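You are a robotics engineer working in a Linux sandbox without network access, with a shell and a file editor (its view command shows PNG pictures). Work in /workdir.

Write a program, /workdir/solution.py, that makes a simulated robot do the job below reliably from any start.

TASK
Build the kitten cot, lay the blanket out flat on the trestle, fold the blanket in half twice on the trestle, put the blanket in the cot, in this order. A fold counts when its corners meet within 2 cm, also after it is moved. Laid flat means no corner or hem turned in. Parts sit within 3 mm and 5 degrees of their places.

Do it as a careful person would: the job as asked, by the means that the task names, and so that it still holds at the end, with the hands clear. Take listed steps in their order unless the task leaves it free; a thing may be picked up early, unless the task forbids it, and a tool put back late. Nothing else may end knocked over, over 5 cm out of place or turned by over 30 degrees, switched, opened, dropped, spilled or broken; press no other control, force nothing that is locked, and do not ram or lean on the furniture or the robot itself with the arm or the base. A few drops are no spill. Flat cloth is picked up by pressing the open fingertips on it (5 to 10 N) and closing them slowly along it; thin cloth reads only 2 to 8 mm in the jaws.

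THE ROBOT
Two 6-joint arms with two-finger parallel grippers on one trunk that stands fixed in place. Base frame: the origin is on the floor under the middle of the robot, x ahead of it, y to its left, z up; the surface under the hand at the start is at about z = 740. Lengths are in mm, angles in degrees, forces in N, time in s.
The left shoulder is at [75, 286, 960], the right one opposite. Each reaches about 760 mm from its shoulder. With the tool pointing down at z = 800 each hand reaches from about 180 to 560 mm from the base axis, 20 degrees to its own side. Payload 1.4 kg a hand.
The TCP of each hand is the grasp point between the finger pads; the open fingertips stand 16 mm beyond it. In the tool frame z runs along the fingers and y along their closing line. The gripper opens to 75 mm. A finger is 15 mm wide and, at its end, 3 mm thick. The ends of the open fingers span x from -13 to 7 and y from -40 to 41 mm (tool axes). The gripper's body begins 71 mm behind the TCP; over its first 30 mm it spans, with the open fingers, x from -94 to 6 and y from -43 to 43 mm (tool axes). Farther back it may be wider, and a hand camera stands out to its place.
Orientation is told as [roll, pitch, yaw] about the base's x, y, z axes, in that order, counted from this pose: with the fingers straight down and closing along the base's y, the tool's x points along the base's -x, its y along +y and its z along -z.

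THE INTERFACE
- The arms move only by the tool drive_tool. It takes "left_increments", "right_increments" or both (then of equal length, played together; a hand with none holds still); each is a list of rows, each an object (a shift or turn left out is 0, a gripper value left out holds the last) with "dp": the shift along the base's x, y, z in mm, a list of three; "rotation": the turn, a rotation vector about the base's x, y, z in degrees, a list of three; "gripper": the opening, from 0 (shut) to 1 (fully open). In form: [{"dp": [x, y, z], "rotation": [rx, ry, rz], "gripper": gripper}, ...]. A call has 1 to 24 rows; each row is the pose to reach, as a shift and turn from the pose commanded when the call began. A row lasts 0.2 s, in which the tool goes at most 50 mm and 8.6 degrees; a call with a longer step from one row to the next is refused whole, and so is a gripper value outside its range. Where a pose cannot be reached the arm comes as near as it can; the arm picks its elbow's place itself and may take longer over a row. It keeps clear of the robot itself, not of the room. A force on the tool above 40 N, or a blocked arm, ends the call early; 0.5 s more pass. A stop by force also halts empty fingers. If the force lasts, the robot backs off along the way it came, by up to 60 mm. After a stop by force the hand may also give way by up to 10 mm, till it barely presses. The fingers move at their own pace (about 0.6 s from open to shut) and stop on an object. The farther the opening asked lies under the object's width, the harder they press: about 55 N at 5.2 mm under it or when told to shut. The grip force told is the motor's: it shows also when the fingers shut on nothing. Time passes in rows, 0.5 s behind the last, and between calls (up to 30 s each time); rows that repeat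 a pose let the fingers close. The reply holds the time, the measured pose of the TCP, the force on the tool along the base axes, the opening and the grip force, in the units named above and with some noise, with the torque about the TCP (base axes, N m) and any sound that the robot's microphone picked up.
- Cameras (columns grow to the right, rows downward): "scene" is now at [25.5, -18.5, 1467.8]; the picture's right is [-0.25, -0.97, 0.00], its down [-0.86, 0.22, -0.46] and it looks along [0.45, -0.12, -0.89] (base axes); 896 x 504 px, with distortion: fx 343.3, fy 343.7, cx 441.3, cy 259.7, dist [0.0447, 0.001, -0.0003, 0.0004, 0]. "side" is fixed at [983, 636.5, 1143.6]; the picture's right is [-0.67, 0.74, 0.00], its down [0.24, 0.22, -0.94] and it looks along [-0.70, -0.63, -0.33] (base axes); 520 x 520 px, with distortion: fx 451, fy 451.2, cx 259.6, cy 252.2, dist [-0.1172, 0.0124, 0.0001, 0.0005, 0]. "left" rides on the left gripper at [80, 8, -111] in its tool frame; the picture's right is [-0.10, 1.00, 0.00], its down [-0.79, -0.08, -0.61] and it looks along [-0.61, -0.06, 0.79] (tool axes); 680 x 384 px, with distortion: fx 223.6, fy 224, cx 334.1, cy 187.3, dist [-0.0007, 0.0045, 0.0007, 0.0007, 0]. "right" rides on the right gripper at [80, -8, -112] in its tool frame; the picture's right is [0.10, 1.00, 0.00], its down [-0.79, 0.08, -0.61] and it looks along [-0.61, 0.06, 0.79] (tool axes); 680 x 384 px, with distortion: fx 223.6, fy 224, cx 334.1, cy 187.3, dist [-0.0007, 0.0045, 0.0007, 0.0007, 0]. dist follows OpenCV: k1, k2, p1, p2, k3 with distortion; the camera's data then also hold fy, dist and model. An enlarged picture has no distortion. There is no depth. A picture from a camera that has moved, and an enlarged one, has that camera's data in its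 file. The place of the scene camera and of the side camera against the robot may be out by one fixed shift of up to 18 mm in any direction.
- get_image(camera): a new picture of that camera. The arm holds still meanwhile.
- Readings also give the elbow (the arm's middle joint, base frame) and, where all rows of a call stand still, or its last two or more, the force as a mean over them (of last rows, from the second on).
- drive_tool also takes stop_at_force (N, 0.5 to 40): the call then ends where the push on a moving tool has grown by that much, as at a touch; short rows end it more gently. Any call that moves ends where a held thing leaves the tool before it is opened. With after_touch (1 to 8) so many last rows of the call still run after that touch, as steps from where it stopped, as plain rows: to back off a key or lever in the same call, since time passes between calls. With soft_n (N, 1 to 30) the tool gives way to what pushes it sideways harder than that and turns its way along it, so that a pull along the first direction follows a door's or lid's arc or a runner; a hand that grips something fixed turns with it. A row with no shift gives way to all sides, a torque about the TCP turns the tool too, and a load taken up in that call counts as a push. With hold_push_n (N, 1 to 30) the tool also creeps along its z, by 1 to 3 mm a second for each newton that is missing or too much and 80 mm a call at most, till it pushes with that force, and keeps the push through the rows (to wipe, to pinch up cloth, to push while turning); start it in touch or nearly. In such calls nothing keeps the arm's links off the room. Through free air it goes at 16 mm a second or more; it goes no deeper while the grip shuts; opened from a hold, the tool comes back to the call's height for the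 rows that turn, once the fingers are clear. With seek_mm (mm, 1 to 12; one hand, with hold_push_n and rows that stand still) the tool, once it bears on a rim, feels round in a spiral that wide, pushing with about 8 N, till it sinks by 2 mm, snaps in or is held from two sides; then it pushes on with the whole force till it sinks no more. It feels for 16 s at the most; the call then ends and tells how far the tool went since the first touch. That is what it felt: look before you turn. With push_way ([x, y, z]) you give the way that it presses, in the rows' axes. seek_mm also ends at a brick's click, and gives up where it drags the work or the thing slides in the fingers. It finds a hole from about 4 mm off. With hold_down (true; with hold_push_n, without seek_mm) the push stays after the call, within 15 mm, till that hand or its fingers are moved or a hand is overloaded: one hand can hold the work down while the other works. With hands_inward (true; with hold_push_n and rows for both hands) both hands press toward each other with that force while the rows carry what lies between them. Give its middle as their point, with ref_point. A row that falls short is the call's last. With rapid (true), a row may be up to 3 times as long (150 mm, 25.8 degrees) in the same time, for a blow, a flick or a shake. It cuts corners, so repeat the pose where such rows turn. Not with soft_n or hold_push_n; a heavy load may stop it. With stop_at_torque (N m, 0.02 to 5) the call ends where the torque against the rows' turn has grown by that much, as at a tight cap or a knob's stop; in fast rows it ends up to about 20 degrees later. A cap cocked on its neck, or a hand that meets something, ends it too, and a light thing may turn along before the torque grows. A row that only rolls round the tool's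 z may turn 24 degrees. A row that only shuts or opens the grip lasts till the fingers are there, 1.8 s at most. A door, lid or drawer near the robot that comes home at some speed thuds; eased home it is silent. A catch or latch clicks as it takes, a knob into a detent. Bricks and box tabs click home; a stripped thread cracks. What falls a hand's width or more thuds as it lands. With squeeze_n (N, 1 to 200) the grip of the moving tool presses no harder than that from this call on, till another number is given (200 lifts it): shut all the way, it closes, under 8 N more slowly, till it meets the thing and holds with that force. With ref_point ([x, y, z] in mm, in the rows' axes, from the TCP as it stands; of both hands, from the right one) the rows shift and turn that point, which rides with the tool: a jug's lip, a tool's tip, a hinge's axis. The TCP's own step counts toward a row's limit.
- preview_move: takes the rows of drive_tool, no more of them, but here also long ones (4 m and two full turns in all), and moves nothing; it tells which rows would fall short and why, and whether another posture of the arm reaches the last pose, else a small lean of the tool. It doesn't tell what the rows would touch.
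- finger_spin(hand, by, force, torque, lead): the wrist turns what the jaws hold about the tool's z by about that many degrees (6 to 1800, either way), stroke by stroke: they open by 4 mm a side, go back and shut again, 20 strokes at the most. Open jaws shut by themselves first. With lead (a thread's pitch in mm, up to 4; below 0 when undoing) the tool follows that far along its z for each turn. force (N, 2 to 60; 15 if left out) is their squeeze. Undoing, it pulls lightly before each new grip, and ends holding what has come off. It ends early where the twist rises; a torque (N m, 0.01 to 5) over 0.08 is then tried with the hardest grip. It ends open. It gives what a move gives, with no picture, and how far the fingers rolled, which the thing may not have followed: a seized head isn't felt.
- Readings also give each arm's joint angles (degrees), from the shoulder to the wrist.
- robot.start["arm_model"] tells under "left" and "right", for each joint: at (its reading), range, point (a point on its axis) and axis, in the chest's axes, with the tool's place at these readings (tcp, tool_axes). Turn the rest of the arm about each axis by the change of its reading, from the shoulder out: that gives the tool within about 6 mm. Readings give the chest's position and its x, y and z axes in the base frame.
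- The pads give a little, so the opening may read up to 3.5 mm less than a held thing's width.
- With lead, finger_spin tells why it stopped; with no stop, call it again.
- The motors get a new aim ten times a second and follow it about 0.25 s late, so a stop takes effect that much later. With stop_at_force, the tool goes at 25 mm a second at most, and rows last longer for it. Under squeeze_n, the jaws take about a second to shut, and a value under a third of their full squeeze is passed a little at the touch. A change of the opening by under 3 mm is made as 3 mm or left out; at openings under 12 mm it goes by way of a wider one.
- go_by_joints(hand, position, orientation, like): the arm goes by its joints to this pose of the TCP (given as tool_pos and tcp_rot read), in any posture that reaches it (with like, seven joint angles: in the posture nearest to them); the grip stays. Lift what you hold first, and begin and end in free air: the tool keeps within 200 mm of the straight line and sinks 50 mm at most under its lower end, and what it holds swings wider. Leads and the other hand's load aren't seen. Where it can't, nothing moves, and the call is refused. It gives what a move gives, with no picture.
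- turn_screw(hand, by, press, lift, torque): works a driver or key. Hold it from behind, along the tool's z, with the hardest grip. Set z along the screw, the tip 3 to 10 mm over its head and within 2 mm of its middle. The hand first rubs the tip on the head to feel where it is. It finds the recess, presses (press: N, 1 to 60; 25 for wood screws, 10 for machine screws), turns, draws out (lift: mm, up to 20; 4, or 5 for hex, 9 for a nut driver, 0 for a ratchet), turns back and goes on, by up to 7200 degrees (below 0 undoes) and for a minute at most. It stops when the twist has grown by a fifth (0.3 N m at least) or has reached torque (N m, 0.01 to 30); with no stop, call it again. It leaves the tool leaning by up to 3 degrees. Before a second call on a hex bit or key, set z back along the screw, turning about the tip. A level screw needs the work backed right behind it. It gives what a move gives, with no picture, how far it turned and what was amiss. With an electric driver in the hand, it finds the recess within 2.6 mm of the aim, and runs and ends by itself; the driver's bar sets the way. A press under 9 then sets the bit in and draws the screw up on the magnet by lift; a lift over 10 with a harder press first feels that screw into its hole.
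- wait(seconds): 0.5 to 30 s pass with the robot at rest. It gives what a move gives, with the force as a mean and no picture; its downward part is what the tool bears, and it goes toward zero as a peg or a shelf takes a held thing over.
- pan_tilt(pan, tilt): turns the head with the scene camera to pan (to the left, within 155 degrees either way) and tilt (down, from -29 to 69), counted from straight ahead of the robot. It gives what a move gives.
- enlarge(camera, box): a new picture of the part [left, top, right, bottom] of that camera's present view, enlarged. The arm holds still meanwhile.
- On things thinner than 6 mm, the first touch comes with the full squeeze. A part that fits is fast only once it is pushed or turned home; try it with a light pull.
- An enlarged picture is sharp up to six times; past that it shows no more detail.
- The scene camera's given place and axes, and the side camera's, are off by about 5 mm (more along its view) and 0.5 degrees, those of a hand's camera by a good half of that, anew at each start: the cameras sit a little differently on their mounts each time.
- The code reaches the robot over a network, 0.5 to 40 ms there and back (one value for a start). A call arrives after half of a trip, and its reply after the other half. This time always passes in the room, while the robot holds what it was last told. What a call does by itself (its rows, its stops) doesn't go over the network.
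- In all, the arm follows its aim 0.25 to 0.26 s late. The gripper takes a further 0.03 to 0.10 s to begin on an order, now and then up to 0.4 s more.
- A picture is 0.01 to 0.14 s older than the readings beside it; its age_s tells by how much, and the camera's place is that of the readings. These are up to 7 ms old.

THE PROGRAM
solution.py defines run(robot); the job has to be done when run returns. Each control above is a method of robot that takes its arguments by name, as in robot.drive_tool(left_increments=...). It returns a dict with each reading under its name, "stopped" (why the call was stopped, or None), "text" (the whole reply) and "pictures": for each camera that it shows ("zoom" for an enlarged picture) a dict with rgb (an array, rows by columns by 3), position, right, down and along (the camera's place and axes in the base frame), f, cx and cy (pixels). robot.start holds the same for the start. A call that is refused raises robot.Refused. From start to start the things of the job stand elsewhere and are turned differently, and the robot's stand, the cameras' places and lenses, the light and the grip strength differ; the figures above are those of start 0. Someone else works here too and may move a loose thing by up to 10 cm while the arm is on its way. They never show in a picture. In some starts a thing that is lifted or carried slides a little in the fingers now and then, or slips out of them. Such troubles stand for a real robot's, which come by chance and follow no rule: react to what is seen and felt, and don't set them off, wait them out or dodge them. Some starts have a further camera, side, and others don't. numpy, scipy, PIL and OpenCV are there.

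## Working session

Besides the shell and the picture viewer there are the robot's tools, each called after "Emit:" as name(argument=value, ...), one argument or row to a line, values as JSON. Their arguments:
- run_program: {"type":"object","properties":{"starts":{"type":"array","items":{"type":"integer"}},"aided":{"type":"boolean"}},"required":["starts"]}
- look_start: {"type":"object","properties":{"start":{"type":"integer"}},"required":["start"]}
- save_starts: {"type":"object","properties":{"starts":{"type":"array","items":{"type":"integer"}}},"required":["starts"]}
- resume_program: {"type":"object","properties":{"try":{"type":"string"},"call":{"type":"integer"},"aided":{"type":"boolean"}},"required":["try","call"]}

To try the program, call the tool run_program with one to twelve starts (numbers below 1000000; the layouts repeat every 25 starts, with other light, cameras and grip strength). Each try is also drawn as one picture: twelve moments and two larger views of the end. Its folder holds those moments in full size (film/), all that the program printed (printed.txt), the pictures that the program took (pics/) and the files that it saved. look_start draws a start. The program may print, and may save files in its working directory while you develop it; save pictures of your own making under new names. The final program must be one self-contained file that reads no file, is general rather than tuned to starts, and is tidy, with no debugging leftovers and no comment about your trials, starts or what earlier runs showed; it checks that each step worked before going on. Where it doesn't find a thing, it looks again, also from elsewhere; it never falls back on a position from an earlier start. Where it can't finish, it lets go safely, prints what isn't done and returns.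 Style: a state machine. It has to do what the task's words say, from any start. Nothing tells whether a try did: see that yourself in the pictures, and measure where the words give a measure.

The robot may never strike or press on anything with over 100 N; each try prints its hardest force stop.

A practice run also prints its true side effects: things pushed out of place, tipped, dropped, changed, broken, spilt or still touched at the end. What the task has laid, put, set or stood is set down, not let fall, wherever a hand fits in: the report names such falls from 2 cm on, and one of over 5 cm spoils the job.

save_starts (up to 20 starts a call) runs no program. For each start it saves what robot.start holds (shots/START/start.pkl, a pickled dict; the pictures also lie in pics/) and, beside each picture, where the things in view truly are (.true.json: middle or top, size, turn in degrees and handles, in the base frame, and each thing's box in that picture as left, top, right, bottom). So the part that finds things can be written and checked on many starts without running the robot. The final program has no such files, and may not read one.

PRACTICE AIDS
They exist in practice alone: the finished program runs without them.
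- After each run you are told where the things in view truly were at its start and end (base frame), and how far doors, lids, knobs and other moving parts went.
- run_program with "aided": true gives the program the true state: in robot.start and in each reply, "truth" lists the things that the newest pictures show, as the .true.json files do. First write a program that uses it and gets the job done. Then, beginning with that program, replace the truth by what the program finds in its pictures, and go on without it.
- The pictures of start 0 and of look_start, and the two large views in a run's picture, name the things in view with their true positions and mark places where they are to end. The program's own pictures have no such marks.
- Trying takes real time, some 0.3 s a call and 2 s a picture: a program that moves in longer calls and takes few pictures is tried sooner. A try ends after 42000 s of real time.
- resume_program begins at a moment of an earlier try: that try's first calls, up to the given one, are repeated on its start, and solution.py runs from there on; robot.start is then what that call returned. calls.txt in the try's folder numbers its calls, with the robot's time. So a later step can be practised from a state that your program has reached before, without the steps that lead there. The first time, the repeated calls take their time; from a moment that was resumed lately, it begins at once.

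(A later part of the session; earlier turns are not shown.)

View /tmp/m.png

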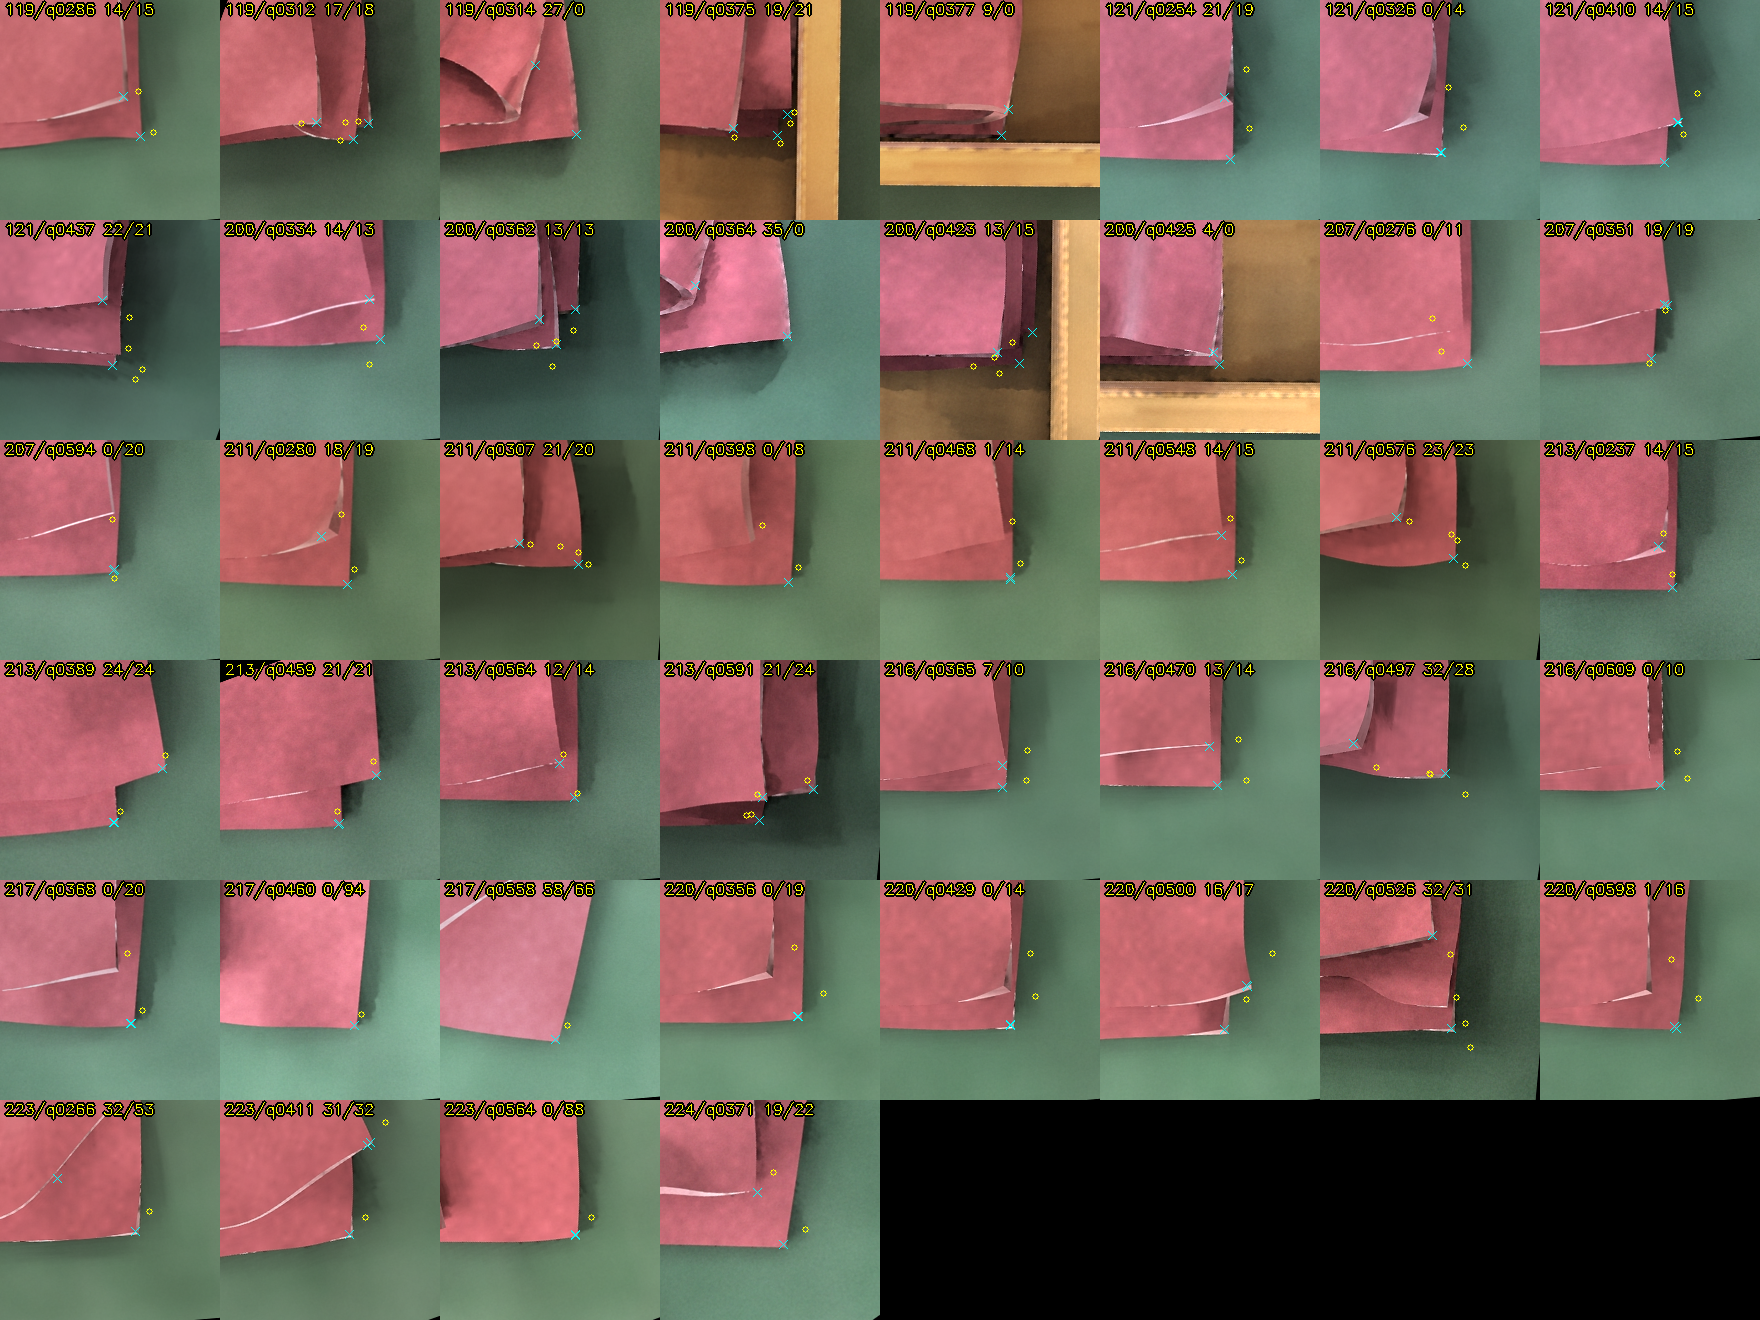

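```bash
cd /workdir; cp -r src bak/src_v; wc -l src/*.py; cat src/i_fold.py
```

```text
   207 src/a_base.py
   222 src/b_shapes.py
    79 src/c_room.py
   256 src/d_rig.py
   467 src/e_survey.py
   114 src/f_reach.py
   535 src/g_build.py
   388 src/h_cloth.py
   326 src/i_fold.py
   238 src/j_job.py
  2832 total


# ---------------------------------------------------------------- folding

Q = dict(crease=25, deep=43, lead={1: (-13, -9.5, 0), -1: (7, -13, 0)}, lead2={1: (9, 0, 0), -1: (-6, -15, 0)}, ldepth=55, rslant=20, inset=18, splay=45, nod=30, short=26, drag=20, low=22, aside=3, gap=36, tilt=30, stroke=15)


def rectangle(outline, way):
    """Where the four sides of an outline meet, counter-clockwise from the near right as seen along a heading."""
    points = outline.points[:, :2]
    box = cv2.boxPoints(cv2.minAreaRect(points.astype(np.float32))).astype(float)
    box = np.array([box[np.argmax(unit(box - box.mean(0)) @ toward(way + angle)[:2])] for angle in (-135, -45, 45, 135)])

    def side(start, end, across):
        run, inset = (points - start) @ unit(end - start), (points - start) @ unit(across - start)
        near = points[(inset < 50) & (run > 35) & (run < 120)]
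        if len(near) < 10:
            raise Trouble("the blanket doesn't lie as a rectangle")
        x, y, *point = cv2.fitLine(near.astype(np.float32), cv2.DIST_HUBER, 0, 0.01, 0.01).ravel()
        return -y, x, np.dot((-y, x), point)

    lines = np.array([(side(corner, before, after), side(corner, after, before))
                      for before, corner, after in zip(np.roll(box, 1, 0), box, np.roll(box, -1, 0))])
    return np.array([at_height(np.linalg.solve(pair[:, :2], pair[:, 2]), TABLE_Z) for pair in lines])


def misfit(outline, way, size):
    """By how many mm an outline's sides miss a size, and by how many it strays from sharp corners and fair sides."""
    if abs(outline.area / np.prod(size) - 1) < 0.2:
        with contextlib.suppress(Trouble):
            corners = rectangle(outline, way)
            sides = np.roll(corners, -1, 0) - corners
            dents = np.abs(np.cross(unit(sides), outline.points[:, None] - corners)[..., 2]).min(1)
            gaps = norm((outline.points[:, None] - corners)[..., :2]).min(0)
            trace("misfit", norm(sides), dents.max(), gaps)
            return np.abs(norm(sides) - np.tile(size, 2)).max(), max(dents.max() / 2, gaps.max())
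    return np.inf, np.inf


def layer_corners(picture, window):
    """The corners of stacked layers in a grid of points that runs outward along both hems.

    First comes that of the top layer, whose smooth face lies innermost, then those that stick out of the outline.
    """
    pixels, outward = picture.pixels(window), np.indices(window.shape[:2]).sum(0)
    rgb, shown = sample(cv2.GaussianBlur(picture.rgb, (0, 0), 0.6), pixels), picture.shows(pixels, 8)
    cloth, light = largest(sum(tints(rgb, 2.0)) > 0.2), np.log(rgb.sum(-1) + 30)
    if not 0.15 < (cloth & shown).mean() < 0.85:
        raise Unseen("the blanket's corner is not in the picture")
    edges = np.hypot(*np.gradient(ndimage.gaussian_filter(light, 1) - ndimage.gaussian_filter(light, 3)))
    faces = ndimage.label(opened(cloth & shown & (edges < 3.8 * np.percentile(edges[cloth & shown], 30)), 9))[0]
    top = faces == np.argmax(np.bincount(faces.ravel(), ((faces > 0) * np.exp(-outward / 24)).ravel()))
    rim = tuple(max(cv2.findContours(cloth.view(np.uint8), cv2.RETR_EXTERNAL, cv2.CHAIN_APPROX_NONE)[0], key=len)[:, 0, ::-1].T)
    tips = signal.find_peaks(outward[rim], prominence=3)[0]
    hem = window[5, 5] - window[0, 0]
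    return np.r_[[window[top][np.argmax(outward[top])] + hem], window[rim][tips[shown[rim][tips]]]]


class Fold:
    """The way of the hands that bring one edge of the lying blanket over onto the opposite one.

    corners run counter-clockwise from the right end of the edge that is lifted, as seen along the fold;
    sides tells for each hand whether it takes the left end (1) or the right one (-1).
    On its way up, the edge draws the rest of the blanket after it by a drag. Close to the robot's body it is pinched farther in.
    """

    def __init__(self, outline, corners, sides, layers, drag, body):
        self.outline, self.sides, self.layers, self.drag = outline, sides, layers, drag
        run = corners[[1, 2]].mean(0) - corners[[0, 3]].mean(0)
        self.way, self.length = heading(run), norm(run)
        self.starts = {hand: corners[(3 + 3 * side) // 2] for hand, side in sides.items()}
        self.ends = {hand: corners[(3 + side) // 2] for hand, side in sides.items()}
        self.flaps, self.nips = {}, {}
        for hand, side in sides.items():
            loose, deeper = layers > 1 and side > 0, max(58 - body.distance(self.starts[hand] + 120 * EZ), 0) * (layers == 1)
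            self.flaps[hand] = 19 + 4 * layers + deeper
            self.nips[hand] = corner_nip(self.starts[hand] + deeper * toward(self.way), self.way - 45 * side,
                                         Q["deep"] if loose else 38 + 6 * layers, step=P["step"] * loose).facing(self.way)

    def point(self, hand, corners, run, up):
        """The fingers at a crease gather more cloth, so they come down farther in."""
        inset = Q["inset"] + 22 * (corners is self.ends and self.layers > 1 > self.sides[hand])
        return corners[hand] + turn(EZ, self.way) @ (run, -self.sides[hand] * inset, up)

    def station(self, hand, point, share, **options):
        """The fingers turn from the hanging cloth to the lying one as the share of it that lies grows."""
        side = self.sides[hand]
        care = (np.array([0.4, 0.15, 0.25]) + 0.5 * (share == 1)) * (1.4 ** side if self.layers > 1 else 1)
        return Station(point, self.way + Q["splay"] * side * share, -Q["nod"] * share, care, sway=-25 * side * (1 - share), **options)

    def tug(self):
        return {hand: [Station(self.point(hand, self.starts, 6, 24), nip.closing, care=(0.6, 0.3, 0.6), margin=4, give=15)]
                for hand, nip in self.nips.items()}

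    def lift(self):
        lying, stations = self.length / 2 + 25, {}
        line = self.length - self.drag - lying - 42
        for hand, flap in self.flaps.items():
            free = self.length - flap
            high = np.interp(lying, *trailing(free, np.linspace(0, free - 1, 50)))
            course = [(12 + line / 4, 0.4 * high), (0.6 * line, 0.75 * high), (line, high), (line + 10, free - lying + 35)]
            stations[hand] = [self.station(hand, self.point(hand, self.starts, *stop), 0, give=30) for stop in course]
            stations[hand][-1].shown = np.concatenate([np.linspace(*self.ends.values(), 3) - (self.drag + back) * toward(self.way) for back in (0, 30, 90)])
        return stations

    def descent(self, drag=0.0):
        stations = {}
        for hand, flap in self.flaps.items():
            free = self.length / 2 - flap
            course = [(*trailing(free, share * free, 0.25), share) for share in (0, 0.15, 0.4, 0.65)] + [(free, 11, 1)]
            stations[hand] = [self.station(hand, self.point(hand, self.ends, run - drag - self.length / 2, up + 6 * self.layers), share,
                                           opening=20, margin=4, give=0) for run, up, share in course]
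        return stations

    def course(self):
        return {hand: self.lift()[hand][2:] + row[2::2] for hand, row in self.descent(self.drag).items()}

    def slide(self, hand, outline, drag):
        """How the corner that a hand is to meet has slid."""
        offsets = self.ends[hand] - self.outline.points
        return outline.follow(self.outline, (norm(offsets) < 260) & (offsets @ toward(self.way) < 160), shift(-drag * toward(self.way)))

    def gauge(self, hand, outline, hold):
        """Measures the flap in a hand by how far the taut cloth reaches from it."""
        with contextlib.suppress(Unseen):
            end = apply(self.slide(hand, outline, 18), self.ends[hand])
            flap = (self.ends[hand] - self.starts[hand] - end + hold) @ toward(self.way)
            self.flaps[hand] += 0.4 * self.layers * (np.clip(flap, 12, 55) - self.flaps[hand])
        trace("flap", hand, self.flaps[hand], flap=(self, hand, outline, hold))

    def aim(self, outline, leads):
        """Follows the corners that are to be met, and gives them; a hidden one is taken to have slid like the other."""
        slides = {}
        for hand in HANDS:
            with contextlib.suppress(Unseen):
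                slides[hand] = self.slide(hand, outline, self.drag)
                slides.setdefault(OTHER[hand], slides[hand])
        if not slides:
            raise Unseen("too little of the blanket's hem is in sight")
        self.way += np.mean([heading(slide[:3, 0]) for slide in slides.values()])
        met = {hand: apply(slides[hand], self.ends[hand]) for hand in HANDS}
        self.ends = {hand: met[hand] + turn(EZ, self.way) @ leads[side] for hand, side in self.sides.items()}
        return met


class Transfer:
    """The way of the hands that carry the folded blanket by the ends of its open long edge and lay it across the cot.

    The right hand scoops up the four corners while the left one pins the layers behind them.
    """

    def __init__(self, outline, corners):
        way, rim = heading(corners[[0, 3]].mean(0) - corners[1:3].mean(0)), outline.picture.raised(outline.points, TABLE_Z + 12)
        low, high = np.percentile(rim @ turn(EZ, way), (5, 95), 0)
        self.start, self.length = frame(turn(EZ, way)) @ shift(low[0], (low[1] + high[1]) / 2, TABLE_Z), high[0] - low[0]
        self.inward, self.slants = way - 45, {"left": 45, "right": -Q["rslant"]}
        self.corner = apex(rim, self.inward)
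        right = self.corner + 16 * toward(way - 90)
        self.pin = right + (P["scoop"] + Q["gap"]) * toward(way + self.slants["right"])
        self.nips = {"left": corner_nip(apex(rim, way + 45), way + self.slants["left"], Q["ldepth"], care=(2, 1, 4), step=P["rise"]),
                     "right": corner_nip(right, way + self.slants["right"], P["scoop"], care=(1, 2, 4), step=P["rise"])}
        self.holds = {hand: apply(inverse(self.start), nip.point) for hand, nip in self.nips.items()}
        self.hanging, self.last = self.length - self.holds["right"][0] + 17, (self.holds["right"][0] - Q["short"], Q["low"])

    def slide(self):
        """The slide that brings the four corners within reach of the scoop and leaves room for the cot on their right."""
        reach = at_height(self.corner - 55 * toward(self.inward) - ARM_BASE["right"], 0)
        wanted = np.maximum(reach, 150 * EY)
        return wanted * min(475 / norm(wanted), 1) - reach

    def bed(self, cot):
        """Where in the cot the held edge is to lie."""
        return min((cot @ frame(turn(EZ, way)) @ shift(10 - self.length / 2, -Q["aside"], COT_FLOOR) for way in (-90, 90)), key=lambda bed: bed[0, 0])

    def strain(self, cot):
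        """How far the hands must stretch, huddle up to the body or turn, to lay the blanket in a cot that stands so."""
        bed = self.bed(cot)
        points = apply(bed, [[(run, hold[1], 0) for run in (self.length, 30)] for hold in self.holds.values()])
        reach = norm((points - [[ARM_BASE[hand]] for hand in self.holds])[..., :2])
        return (((np.maximum(reach - 560, 0) / 50) ** 2 + (np.maximum(270 - points[..., 0], 0) / 25) ** 2).sum()
                + ((heading(-bed[:3, 0]) + 12) / 15) ** 2)

    def stations(self, place, course):
        """Near the ground, the fingers turn so that the corners can fall flat from them."""
        way, stations = heading(place[:3, 0]), {hand: [] for hand in HANDS}
        for run, up in course:
            low = np.clip(1.3 - up / 100, 0, 1)
            left, right = (apply(place, hold + (run - self.holds["right"][0], 0, up)) for hold in self.holds.values())
            options = dict(nod=Q["tilt"] * low, opening=20, margin=2, give=30 * (low == 0))
            stations["left"].append(Station(left + max(28 - up, 0) * EZ, way + self.slants["left"] * low, care=(0.6, 0.2, 0.4), **options))
            stations["right"].append(Station(right, way + self.slants["right"] * low, care=(0.7, 0.4, 0.6), sway=15 * (low - 1), **options))
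        return stations

    def peel(self):
        return self.stations(self.start, [(100, 110)])

    def lift(self, cot):
        rise = self.stations(self.start, [(0.6 * self.length, self.hanging - 20), (0.6 * self.length, self.hanging + 110)])
        over = self.stations(self.bed(cot), [(0.6 * self.length, self.hanging + 85), (self.length + Q["drag"], self.hanging + 55)])
        return {hand: rise[hand] + over[hand] for hand in HANDS}

    def descent(self, cot):
        course = [trailing(self.hanging, share * self.hanging) for share in (0.01, 0.2, 0.4, 0.6, 0.75)]
        course = [(self.length + Q["drag"] - run, up) for run, up in course if up > Q["low"] + 10]
        return self.stations(self.bed(cot), course + [self.last])

    def course(self, cot):
        """The stations that decide how to take hold; the right hand's camera is to be on the outside."""
        stations = {hand: self.lift(cot)[hand][1::2] + self.descent(cot)[hand][2:3] + self.descent(cot)[hand][-1:] for hand in HANDS}
        stations["right"][-1].flips = (0,)
        return stations

    def vacated(self):
        """The patch of the trestle that comes into view as the four corners are lifted off it."""
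        patch = block(np.arange(6, 40, 2), np.arange(-30, 31, 2), [3])
        return self.corner + patch[np.abs(patch[:, 1]) < patch[:, 0]] @ turn(EZ, self.inward).T


class Folder:
    """Folds the flat blanket twice and lays it in the cot."""

    def __init__(self, cloth):
        self.cloth, self.rig, self.scene = cloth, cloth.rig, cloth.scene
        self.covered = None

    def peer(self, points):
        """A close-up of some points by a hand's camera, from as nearly straight above as an arm can manage."""
        rig, centre, best = self.rig, points.mean(0), (np.inf, None, None)
        turns, heights = attitudes(range(-180, 180, 15), *[range(-72, 73, 12)] * 2)[1], np.arange(140, 300, 30)[:, None]
        for slant, hand in itertools.product((0, 0.25, 0.5, 0.8), HANDS):
            if best[0] < 3 + 12 * slant:
                break
            view, aside = rig.hand_views[hand], slant * unit(at_height(ARM_BASE[hand] - centre, 0))
            poses = np.array([frame(turns, centre + height * (EZ + aside) - turns @ view.eye) for height in heights])
            offsets = norm((view.pixels((centre - poses[..., None, :3, 3]) @ turns)[..., 0, :] - (335, 90)) / (110, 20))
            poses, costs = poses[offsets < 2], (offsets ** 2 + heights / 100 + 12 * slant)[offsets < 2]
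            costs += strain(rig, hand, poses, self.scene.boxes(), 75, 20) + np.abs(solve_arm(hand, poses)[0] - rig.posture(hand)).max(1) / 100
            if costs.min() < best[0]:
                best = costs.min(), hand, poses[np.argmin(costs)]
        cost, hand, pose = best
        if not np.isfinite(cost):
            raise Trouble("the blanket's corners can't be looked at")
        trace("peer", hand, cost, pose[:3, 3], pose[:3, 2])
        self.scene.make_way(hand, [pose])
        rig.travel({hand: pose}, self.scene.boxes(), {hand: 75})
        return rig.close_up(points, 0, hand)

    def mismatch(self, outline, inward, layers, ground=TABLE_Z):
        """How far apart the corners of the layers are, at the corner of an outline from which a heading leads inward."""
        level, runs = ground + 3 * layers, np.arange(-52, 30, 1 / 3)
        window = (at_height(apex(outline.picture.raised(outline.points, level + layers), inward), level)
                  + np.dstack(np.meshgrid(runs, runs)) @ [toward(inward + 135), toward(inward - 135)])
        picture = self.peer(window[::35, ::35].reshape(-1, 3))
        corners = layer_corners(picture, window)
        trace("layers", corners=(picture, window, corners))
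        corners[:1] = picture.raised(corners[:1], ground + 6 * layers)
        trace("mismatch", layers, inward, norm((corners[:, None] - corners)[..., :2]).max())
        return norm((corners[:, None] - corners)[..., :2]).max()

    def fold(self, folds, leads):
        """Makes the easiest of some folds; leads tell how far the corners are to land from those that are seen."""
        cloth, rig = self.cloth, self.rig
        fold = min(folds, key=lambda fold: cloth.effort(fold.nips, fold.course())) if folds[1:] else folds[0]
        trace("fold", fold.sides, fold.ends)
        cloth.take(fold.nips, fold.course())
        cloth.carry(fold.tug(), pace=0.3)
        outline = cloth.look()
        for hand in HANDS:
            fold.gauge(hand, outline, tip(rig.pose(hand)))
        cloth.carry(fold.lift(), pace=0.4)
        self.covered = fold.aim(cloth.look(), leads)["right"]
        cloth.lower(cloth.plan(fold.descent(), cloth.flips)[0],
                    {hand: (1 - side * (fold.layers - 1)) / 2 for hand, side in fold.sides.items()})
        trace("stage", stage=(cloth, fold), keep_at=(self, fold))
        cloth.let_go({hand: 15 * toward(fold.way + 45 * side) for hand, side in fold.sides.items()})

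    def fold_once(self, outline, corners):
        """Folds the near half onto the far one, which it first draws within reach of both hands."""
        crease, back = (corners[[0, 3]] + corners[[1, 2]]) / 2, unit(corners[0] - corners[1])
        nearest = np.interp(corners[3, 1], (250, 300), (305, 255))
        drag = max(drag for drag in range(30, 221, 5) if drag == 30 or (self.scene.on_table(crease + drag * back, 45).all()
                                                                        and (crease + drag * back)[:, 0].min() > nearest))
        self.fold([Fold(outline, corners, {"left": 1, "right": -1}, 1, drag, self.scene.body)], Q["lead"])

    def fold_twice(self, outline, corners):
        """Folds the left half onto the right one, aiming between the corner that was covered and the outline's."""
        axes = turn(EZ, heading(corners[1] - corners[2]))
        rim = (outline.picture.raised(outline.points, TABLE_Z + 6) - corners[1]) @ axes
        seen = corners[1] + axes @ (*rim[norm(rim) < norm(rim).min() + 30, :2].max(0) - (12, 8), 0)
        corners[1] = (seen + (self.covered if norm(self.covered - seen) < 22 else seen)) / 2 + axes @ (6, 4, 0)
        drag = np.clip(-40 - corners[1, 1], 30, LONG / 2 - 15)
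        self.fold([Fold(outline, np.roll(corners, 1, 0), {"left": side, "right": -side}, 2, drag, self.scene.body) for side in (1, -1)], Q["lead2"])

    def draw_near(self, transfer):
        """Slides the folded blanket over the trestle; the soft arm trails its command by some way."""
        with self.cloth.pinned("left", transfer.corner + 130 * toward(transfer.inward), transfer.inward):
            self.rig.move({"left": shift(transfer.slide() + 25 * unit(transfer.slide())) @ self.rig.goal["left"]}, pace=0.3)

    def tuck_in(self, transfer):
        """Lays the folded blanket in the cot; tells where in the cot its four corners are."""
        cloth, rig, cot = self.cloth, self.rig, self.scene.cot
        for hand, flip in cloth.plan(approaches(transfer.nips, transfer.course(cot)))[1].items():
            transfer.nips[hand].flips = (flip,)
        with cloth.pinned("left", transfer.pin, transfer.inward):
            cloth.take({"right": transfer.nips["right"]})
        picture = rig.close_up(transfer.vacated(), 90, "right")
        left_behind = sample(colour_masks(picture)["cloth"].astype(np.float32), picture.pixels(transfer.vacated())).mean()
        trace("taken", left_behind, tuck=cloth, marked=(picture, transfer.vacated()))
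        if left_behind > 0.15:
            cloth.carry({"right": transfer.stations(transfer.start, [transfer.last])["right"]}, pace=0.4)
            raise Trouble("a layer of the blanket was left behind")
        cloth.take({"left": transfer.nips["left"]})
        cloth.carry(transfer.peel(), pace=0.4)
        trace("peeled", tuck=cloth)
        cloth.carry(transfer.lift(cot), pace=0.4)
        rig.stay(HANDS, bias=rig.sag(HANDS, 0.7), rows=4)
        trace("over", tuck=cloth, keep_at=(self, transfer))
        return self.lay_in(transfer)

    def lay_in(self, transfer):
        cloth, rig, cot = self.cloth, self.rig, self.scene.cot
        cloth.carry(transfer.descent(cot), pace=0.4)
        trace("laid", tuck=cloth)
        out = heading(transfer.bed(cot)[:3, 0]) + 180
        cloth.let_go({hand: Q["stroke"] * toward(out + slant) for hand, slant in transfer.slants.items()})
        return apply(inverse(cot) @ transfer.bed(cot), transfer.holds["right"])
```

```bash
cd /workdir; cat src/j_job.py
```

```text
# ---------------------------------------------------------------- the job

class State(enum.Enum):
    """The steps of the job in their order, each with the number of times that it may be begun."""

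    SURVEY = "find the things", 3
    FETCH_BOARD = "take the boards from the rack", 10
    PASS_BOARD = "pass the boards from hand to hand", 16
    INSERT_BOARD = "slide the boards into the cot's posts", 10
    CHECK_BOARD = "check that the boards are seated", 10
    MAKE_ROOM = "make room for the blanket", 30
    SPREAD = "lay the blanket out flat", 70
    FOLD_ONCE = "fold the blanket in half", 44
    CHECK_HALF = "check that the corners of the first fold meet", 44
    FOLD_TWICE = "fold the blanket in half again", 34
    CHECK_QUARTER = "check that the corners of the second fold meet", 34
    DRAW_COT_NEAR = "draw the cot up to the blanket", 34
    TUCK_IN = "put the blanket in the cot", 20
    CHECK_BED = "check that the blanket lies folded in the cot", 20
    TIDY_UP = "slide the cot and the rack back", 4
    WITHDRAW = "take the hands clear", 3
    INSPECT = "see how the blanket lies", 300
    DONE = "", 0

    def __init__(self, task, attempts):
        self.task, self.attempts = task, attempts


FOLDED = 205, 265
# How a step needs the blanket to lie: its size, and how far the sides and the corners may be from that.
NEEDS = {State.FOLD_ONCE: ((392, 515), 14, 13), **dict.fromkeys((State.CHECK_HALF, State.FOLD_TWICE), ((200, 525), 30, 30)),
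         **dict.fromkeys((State.CHECK_QUARTER, State.DRAW_COT_NEAR, State.TUCK_IN), (FOLDED, 40, 35))}
# Corners meet when they are seen this near. The second fold pushes the inner layer out, so the first must leave it this far short.
MEETING, SHORTFALL = 19.5, 9.0


class Job:
    """The state machine: each state has a method that does its step, checks it and names the next state."""

    def __init__(self, robot):
        self.rig = Rig(robot)
        self.scene = Scene(self.rig)
        self.builder, self.cloth = Builder(self.rig, self.scene), Cloth(self.rig, self.scene)
        self.spreader, self.folder = Spreader(self.cloth), Folder(self.cloth)
        self.begun, self.setbacks = dict.fromkeys(State, 0), dict.fromkeys(State, 0)
        self.homes = self.outline = self.due = None
        self.roomy = self.folded = False

    def run(self, state=State.SURVEY):
        while self.begun[state] < state.attempts:
            self.begun[state] += 1
            trace("STATE", state.name, job=(self, state))
            try:
                following = getattr(self, state.name.lower())()
                self.setbacks[state], state = 0, following
            except Exception as trouble:
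                print("Could not %s: %s." % (state.task, trouble))
                trace("", why(trouble), quiet=True)
                self.setbacks[state] += 1
                state = self.recover(state)
        if state is not State.DONE:
            self.give_up(state)

    def recover(self, state):
        """Gets the hands into a safe state after a setback, and names the state to go on from."""
        if state in (State.FETCH_BOARD, State.PASS_BOARD, State.INSERT_BOARD):
            self.builder.back_off()
            return State.PASS_BOARD if self.builder.holder else State.CHECK_BOARD if self.builder.placed else State.FETCH_BOARD
        if state in (State.MAKE_ROOM, State.DRAW_COT_NEAR, State.TIDY_UP):
            self.builder.back_off()
        if state in (State.SPREAD, State.FOLD_ONCE, State.FOLD_TWICE, State.TUCK_IN):
            self.cloth.put_down()
            return State.INSPECT
        return State.INSPECT if state in (State.CHECK_HALF, State.CHECK_QUARTER, State.CHECK_BED) and self.setbacks[state] > 1 else state

    def give_up(self, state):
            if self.builder.holder:
                self.builder.put_back(self.board())
            self.scene.rest(which=2)
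        steps = list(State)
        first = steps.index(self.due if state is State.INSPECT else state)
        print("Not done: %s." % "; ".join(step.task for step in steps[first:max(first + 1, steps.index(State.WITHDRAW))]))

    def board(self):
        return next(name for name in BOARDS if name not in self.scene.seated)

    def survey(self):
        self.scene.survey()
        self.homes = {name: getattr(self.scene, name) for name in ("cot", "rack", "leaflet")}
        return State.FETCH_BOARD

    def fetch_board(self):
        scene, name = self.scene, self.board()
        if self.setbacks[State.FETCH_BOARD] or name not in scene.boards:
            scene.rest(which=2)
            scene.find_cot()
            self.rig.look()
            scene.seek_rack([other for other in BOARDS if other not in scene.seated])
        self.builder.bring_within_reach(name)
        self.builder.fetch(name)
        return State.PASS_BOARD

    def pass_board(self):
        setbacks = min(self.setbacks[State.PASS_BOARD], 2)
        if self.builder.can_insert(self.board(), 1 - 5 * setbacks):
            return State.INSERT_BOARD
        self.builder.pass_on(self.board(), 13 + 6 * setbacks)
        return State.PASS_BOARD

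    def insert_board(self):
        self.builder.insert(self.board())
        return State.CHECK_BOARD

    def check_board(self):
        self.builder.check_seat(self.board())
        return State.FETCH_BOARD if len(self.scene.seated) < len(BOARDS) else State.MAKE_ROOM

    def make_room(self):
        """Slides the rack, the leaflet and the cot aside as far as the flat blanket needs it."""
        scene, cloth, leaflet = self.scene, self.cloth, self.homes["leaflet"]
        aside = shift(-100 * scene.table[:3, 1]) @ self.homes["cot"]
        scene.find_cot()
        if scene.heap and scene.room(scene.heap[0][:3, 3], rack=None, leaflet=None) < 0:
            scene.heap = None
        cloth.choose_spot(cot=aside, rack=None, leaflet=None if leaflet is None else nudge(leaflet, scene.table)[1])
        spot = Boxes([(cloth.spot, np.r_[HEM - 500 * EZ, HEM + 500 * EZ])])

        def crowded(cot):
            return max(min(45, spot.distance(apply(aside, COT_RIM)).min()) - spot.distance(apply(cot, COT_RIM)).min(), 0)

        if spot.distance(apply(scene.rack, RACK)).min() < 70 and self.setbacks[State.MAKE_ROOM] < 2:
            scene.find_empty_rack()
            places = np.concatenate([frame(turn(EZ, yaw) @ scene.rack[:3, :3], scene.places(15, 40)) for yaw in range(-30, 31, 15)])
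            points = apply(places, RACK)
            costs = (np.maximum(120 - spot.distance(points).min(1), 0) + astray(places, scene.rack, RACK) / 4
                     + 1e3 * ~(scene.on_table(points, 10) & (scene.room(points, rack=None) > 40) & (points[..., 0] > 230)).all(1))
            self.builder.slide_rack(places[np.argsort(costs)[:200]])
        if leaflet is not None and spot.distance(apply(leaflet, FOOT_LINE)).min() < 40 and astray(scene.leaflet, leaflet, FOOT_LINE) < 10:
            self.builder.nudge_leaflet()
        for allowed in (8, 12, 20):
            if crowded(scene.cot) > allowed and self.setbacks[State.MAKE_ROOM] < 3:
                self.builder.drag_cot(lambda cot: crowded(cot) / 5 + astray(cot, self.homes["cot"]) / 60, 4000, 160)
        cloth.choose_spot()
        self.roomy, self.due = True, State.FOLD_ONCE
        return State.INSPECT

    def inspect(self):
        """Goes on to the step that is due if the blanket lies as that step needs it, or else lays it out anew."""
        self.outline, state = self.cloth.look(), self.due
        if state in NEEDS and self.setbacks[state] < 2 + (state is State.TUCK_IN) and self.scene.room(self.outline.points.mean(0)) > 60:
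            size, *allowed = NEEDS[state]
            if np.less(misfit(self.outline, self.cloth.way(), size), allowed).all():
                return state
        self.setbacks.update(dict.fromkeys(NEEDS, 0))
        return State.SPREAD if self.roomy else State.MAKE_ROOM

    def shape(self):
        return self.outline, rectangle(self.outline, self.cloth.way())

    def spread(self):
        afresh, self.folded, self.due = self.folded or self.setbacks[State.SPREAD] % 3 == 2, False, State.FOLD_ONCE
        self.spreader.spread(self.outline, afresh)
        return State.INSPECT

    def fold_once(self):
        self.folder.fold_once(*self.shape())
        self.folded, self.due = True, State.CHECK_HALF
        return State.INSPECT

    def check_half(self):
        way, mismatch = self.cloth.way(), self.folder.mismatch
        meet = SHORTFALL < mismatch(self.outline, way - 135, 2) < MEETING and mismatch(self.outline, way + 135, 2) < MEETING
        self.due = State.FOLD_TWICE if meet else State.SPREAD
        return self.due

    def fold_twice(self):
        self.folder.fold_twice(*self.shape())
        self.due = State.CHECK_QUARTER
        return State.INSPECT

    def quartered(self, outline, way, ground):
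        """Tells whether the four corners meet, and the two ends of the first crease, which look farther apart as they are rounded."""
        return all(self.folder.mismatch(outline, way + angle, 4, ground) < allowed for angle, allowed in ((135, MEETING), (45, MEETING + Q["crease"])))

    def check_quarter(self):
        self.due = State.DRAW_COT_NEAR if self.quartered(self.outline, self.cloth.way(), TABLE_Z) else State.SPREAD
        return self.due

    def draw_cot_near(self):
        """Slides the folded blanket to where its corners can be scooped up, and the cot to where both hands reach into it."""
        scene, transfer, self.roomy = self.scene, Transfer(*self.shape()), False
        if norm(transfer.slide()) > 15 and scene.room(self.outline.points + transfer.slide()).min() > 10:
            self.folder.draw_near(transfer)
            return State.INSPECT
        scene.find_cot()
        places = np.concatenate([frame(turn(EZ, yaw) @ self.homes["cot"][:3, :3], scene.places(10, 150)) for yaw in range(-14, 8, 7)])
        places = places[np.abs(transfer.corner[1] - places[:, 1, 3] - 250) < 45]
        places = places[self.builder.free_for_cot(places, 30)]
        self.builder.steer_cot(min(places, key=lambda cot: transfer.strain(cot) + astray(cot, scene.cot) / 100), 22)
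        self.due = State.TUCK_IN
        return State.INSPECT

    def tuck_in(self):
        self.builder.spared = self.folder.tuck_in(Transfer(*self.shape()))
        return State.CHECK_BED

    def check_bed(self):
        """Checks that the blanket lies within the rails, about as large as it was on the trestle, and that its corners still meet."""
        scene, floor = self.scene, TABLE_Z + COT_FLOOR
        outline = self.cloth.look(apply(scene.cot, COT_RIM))
        scene.find_cot()
        rim = apply(inverse(scene.cot), outline.picture.raised(outline.points, floor + 20))
        trace("bed", rim.min(0), rim.max(0), enclosed(rim) / np.prod(FOLDED))
        inside = (np.abs(rim[:, :2]) < (150, 175)).all() and 0.75 < enclosed(rim) / np.prod(FOLDED) < 1.1
        return State.TIDY_UP if inside and self.quartered(outline, wrap(2 * heading(scene.cot[:3, 1])) / 2, floor) else State.INSPECT

    def tidy_up(self):
        scene, homes = self.scene, self.homes
        scene.heap = None
        scene.find_cot()
        self.builder.steer_cot(homes["cot"], 25)
        for allowed in (20, 30):
            if astray(scene.rack, homes["rack"], RACK) > allowed:
                scene.find_empty_rack()
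                self.builder.slide_rack([homes["rack"]])
        return State.WITHDRAW

    def withdraw(self):
        self.scene.rest(which=2)
        return State.DONE


def run(robot):
    Job(robot).run()
```

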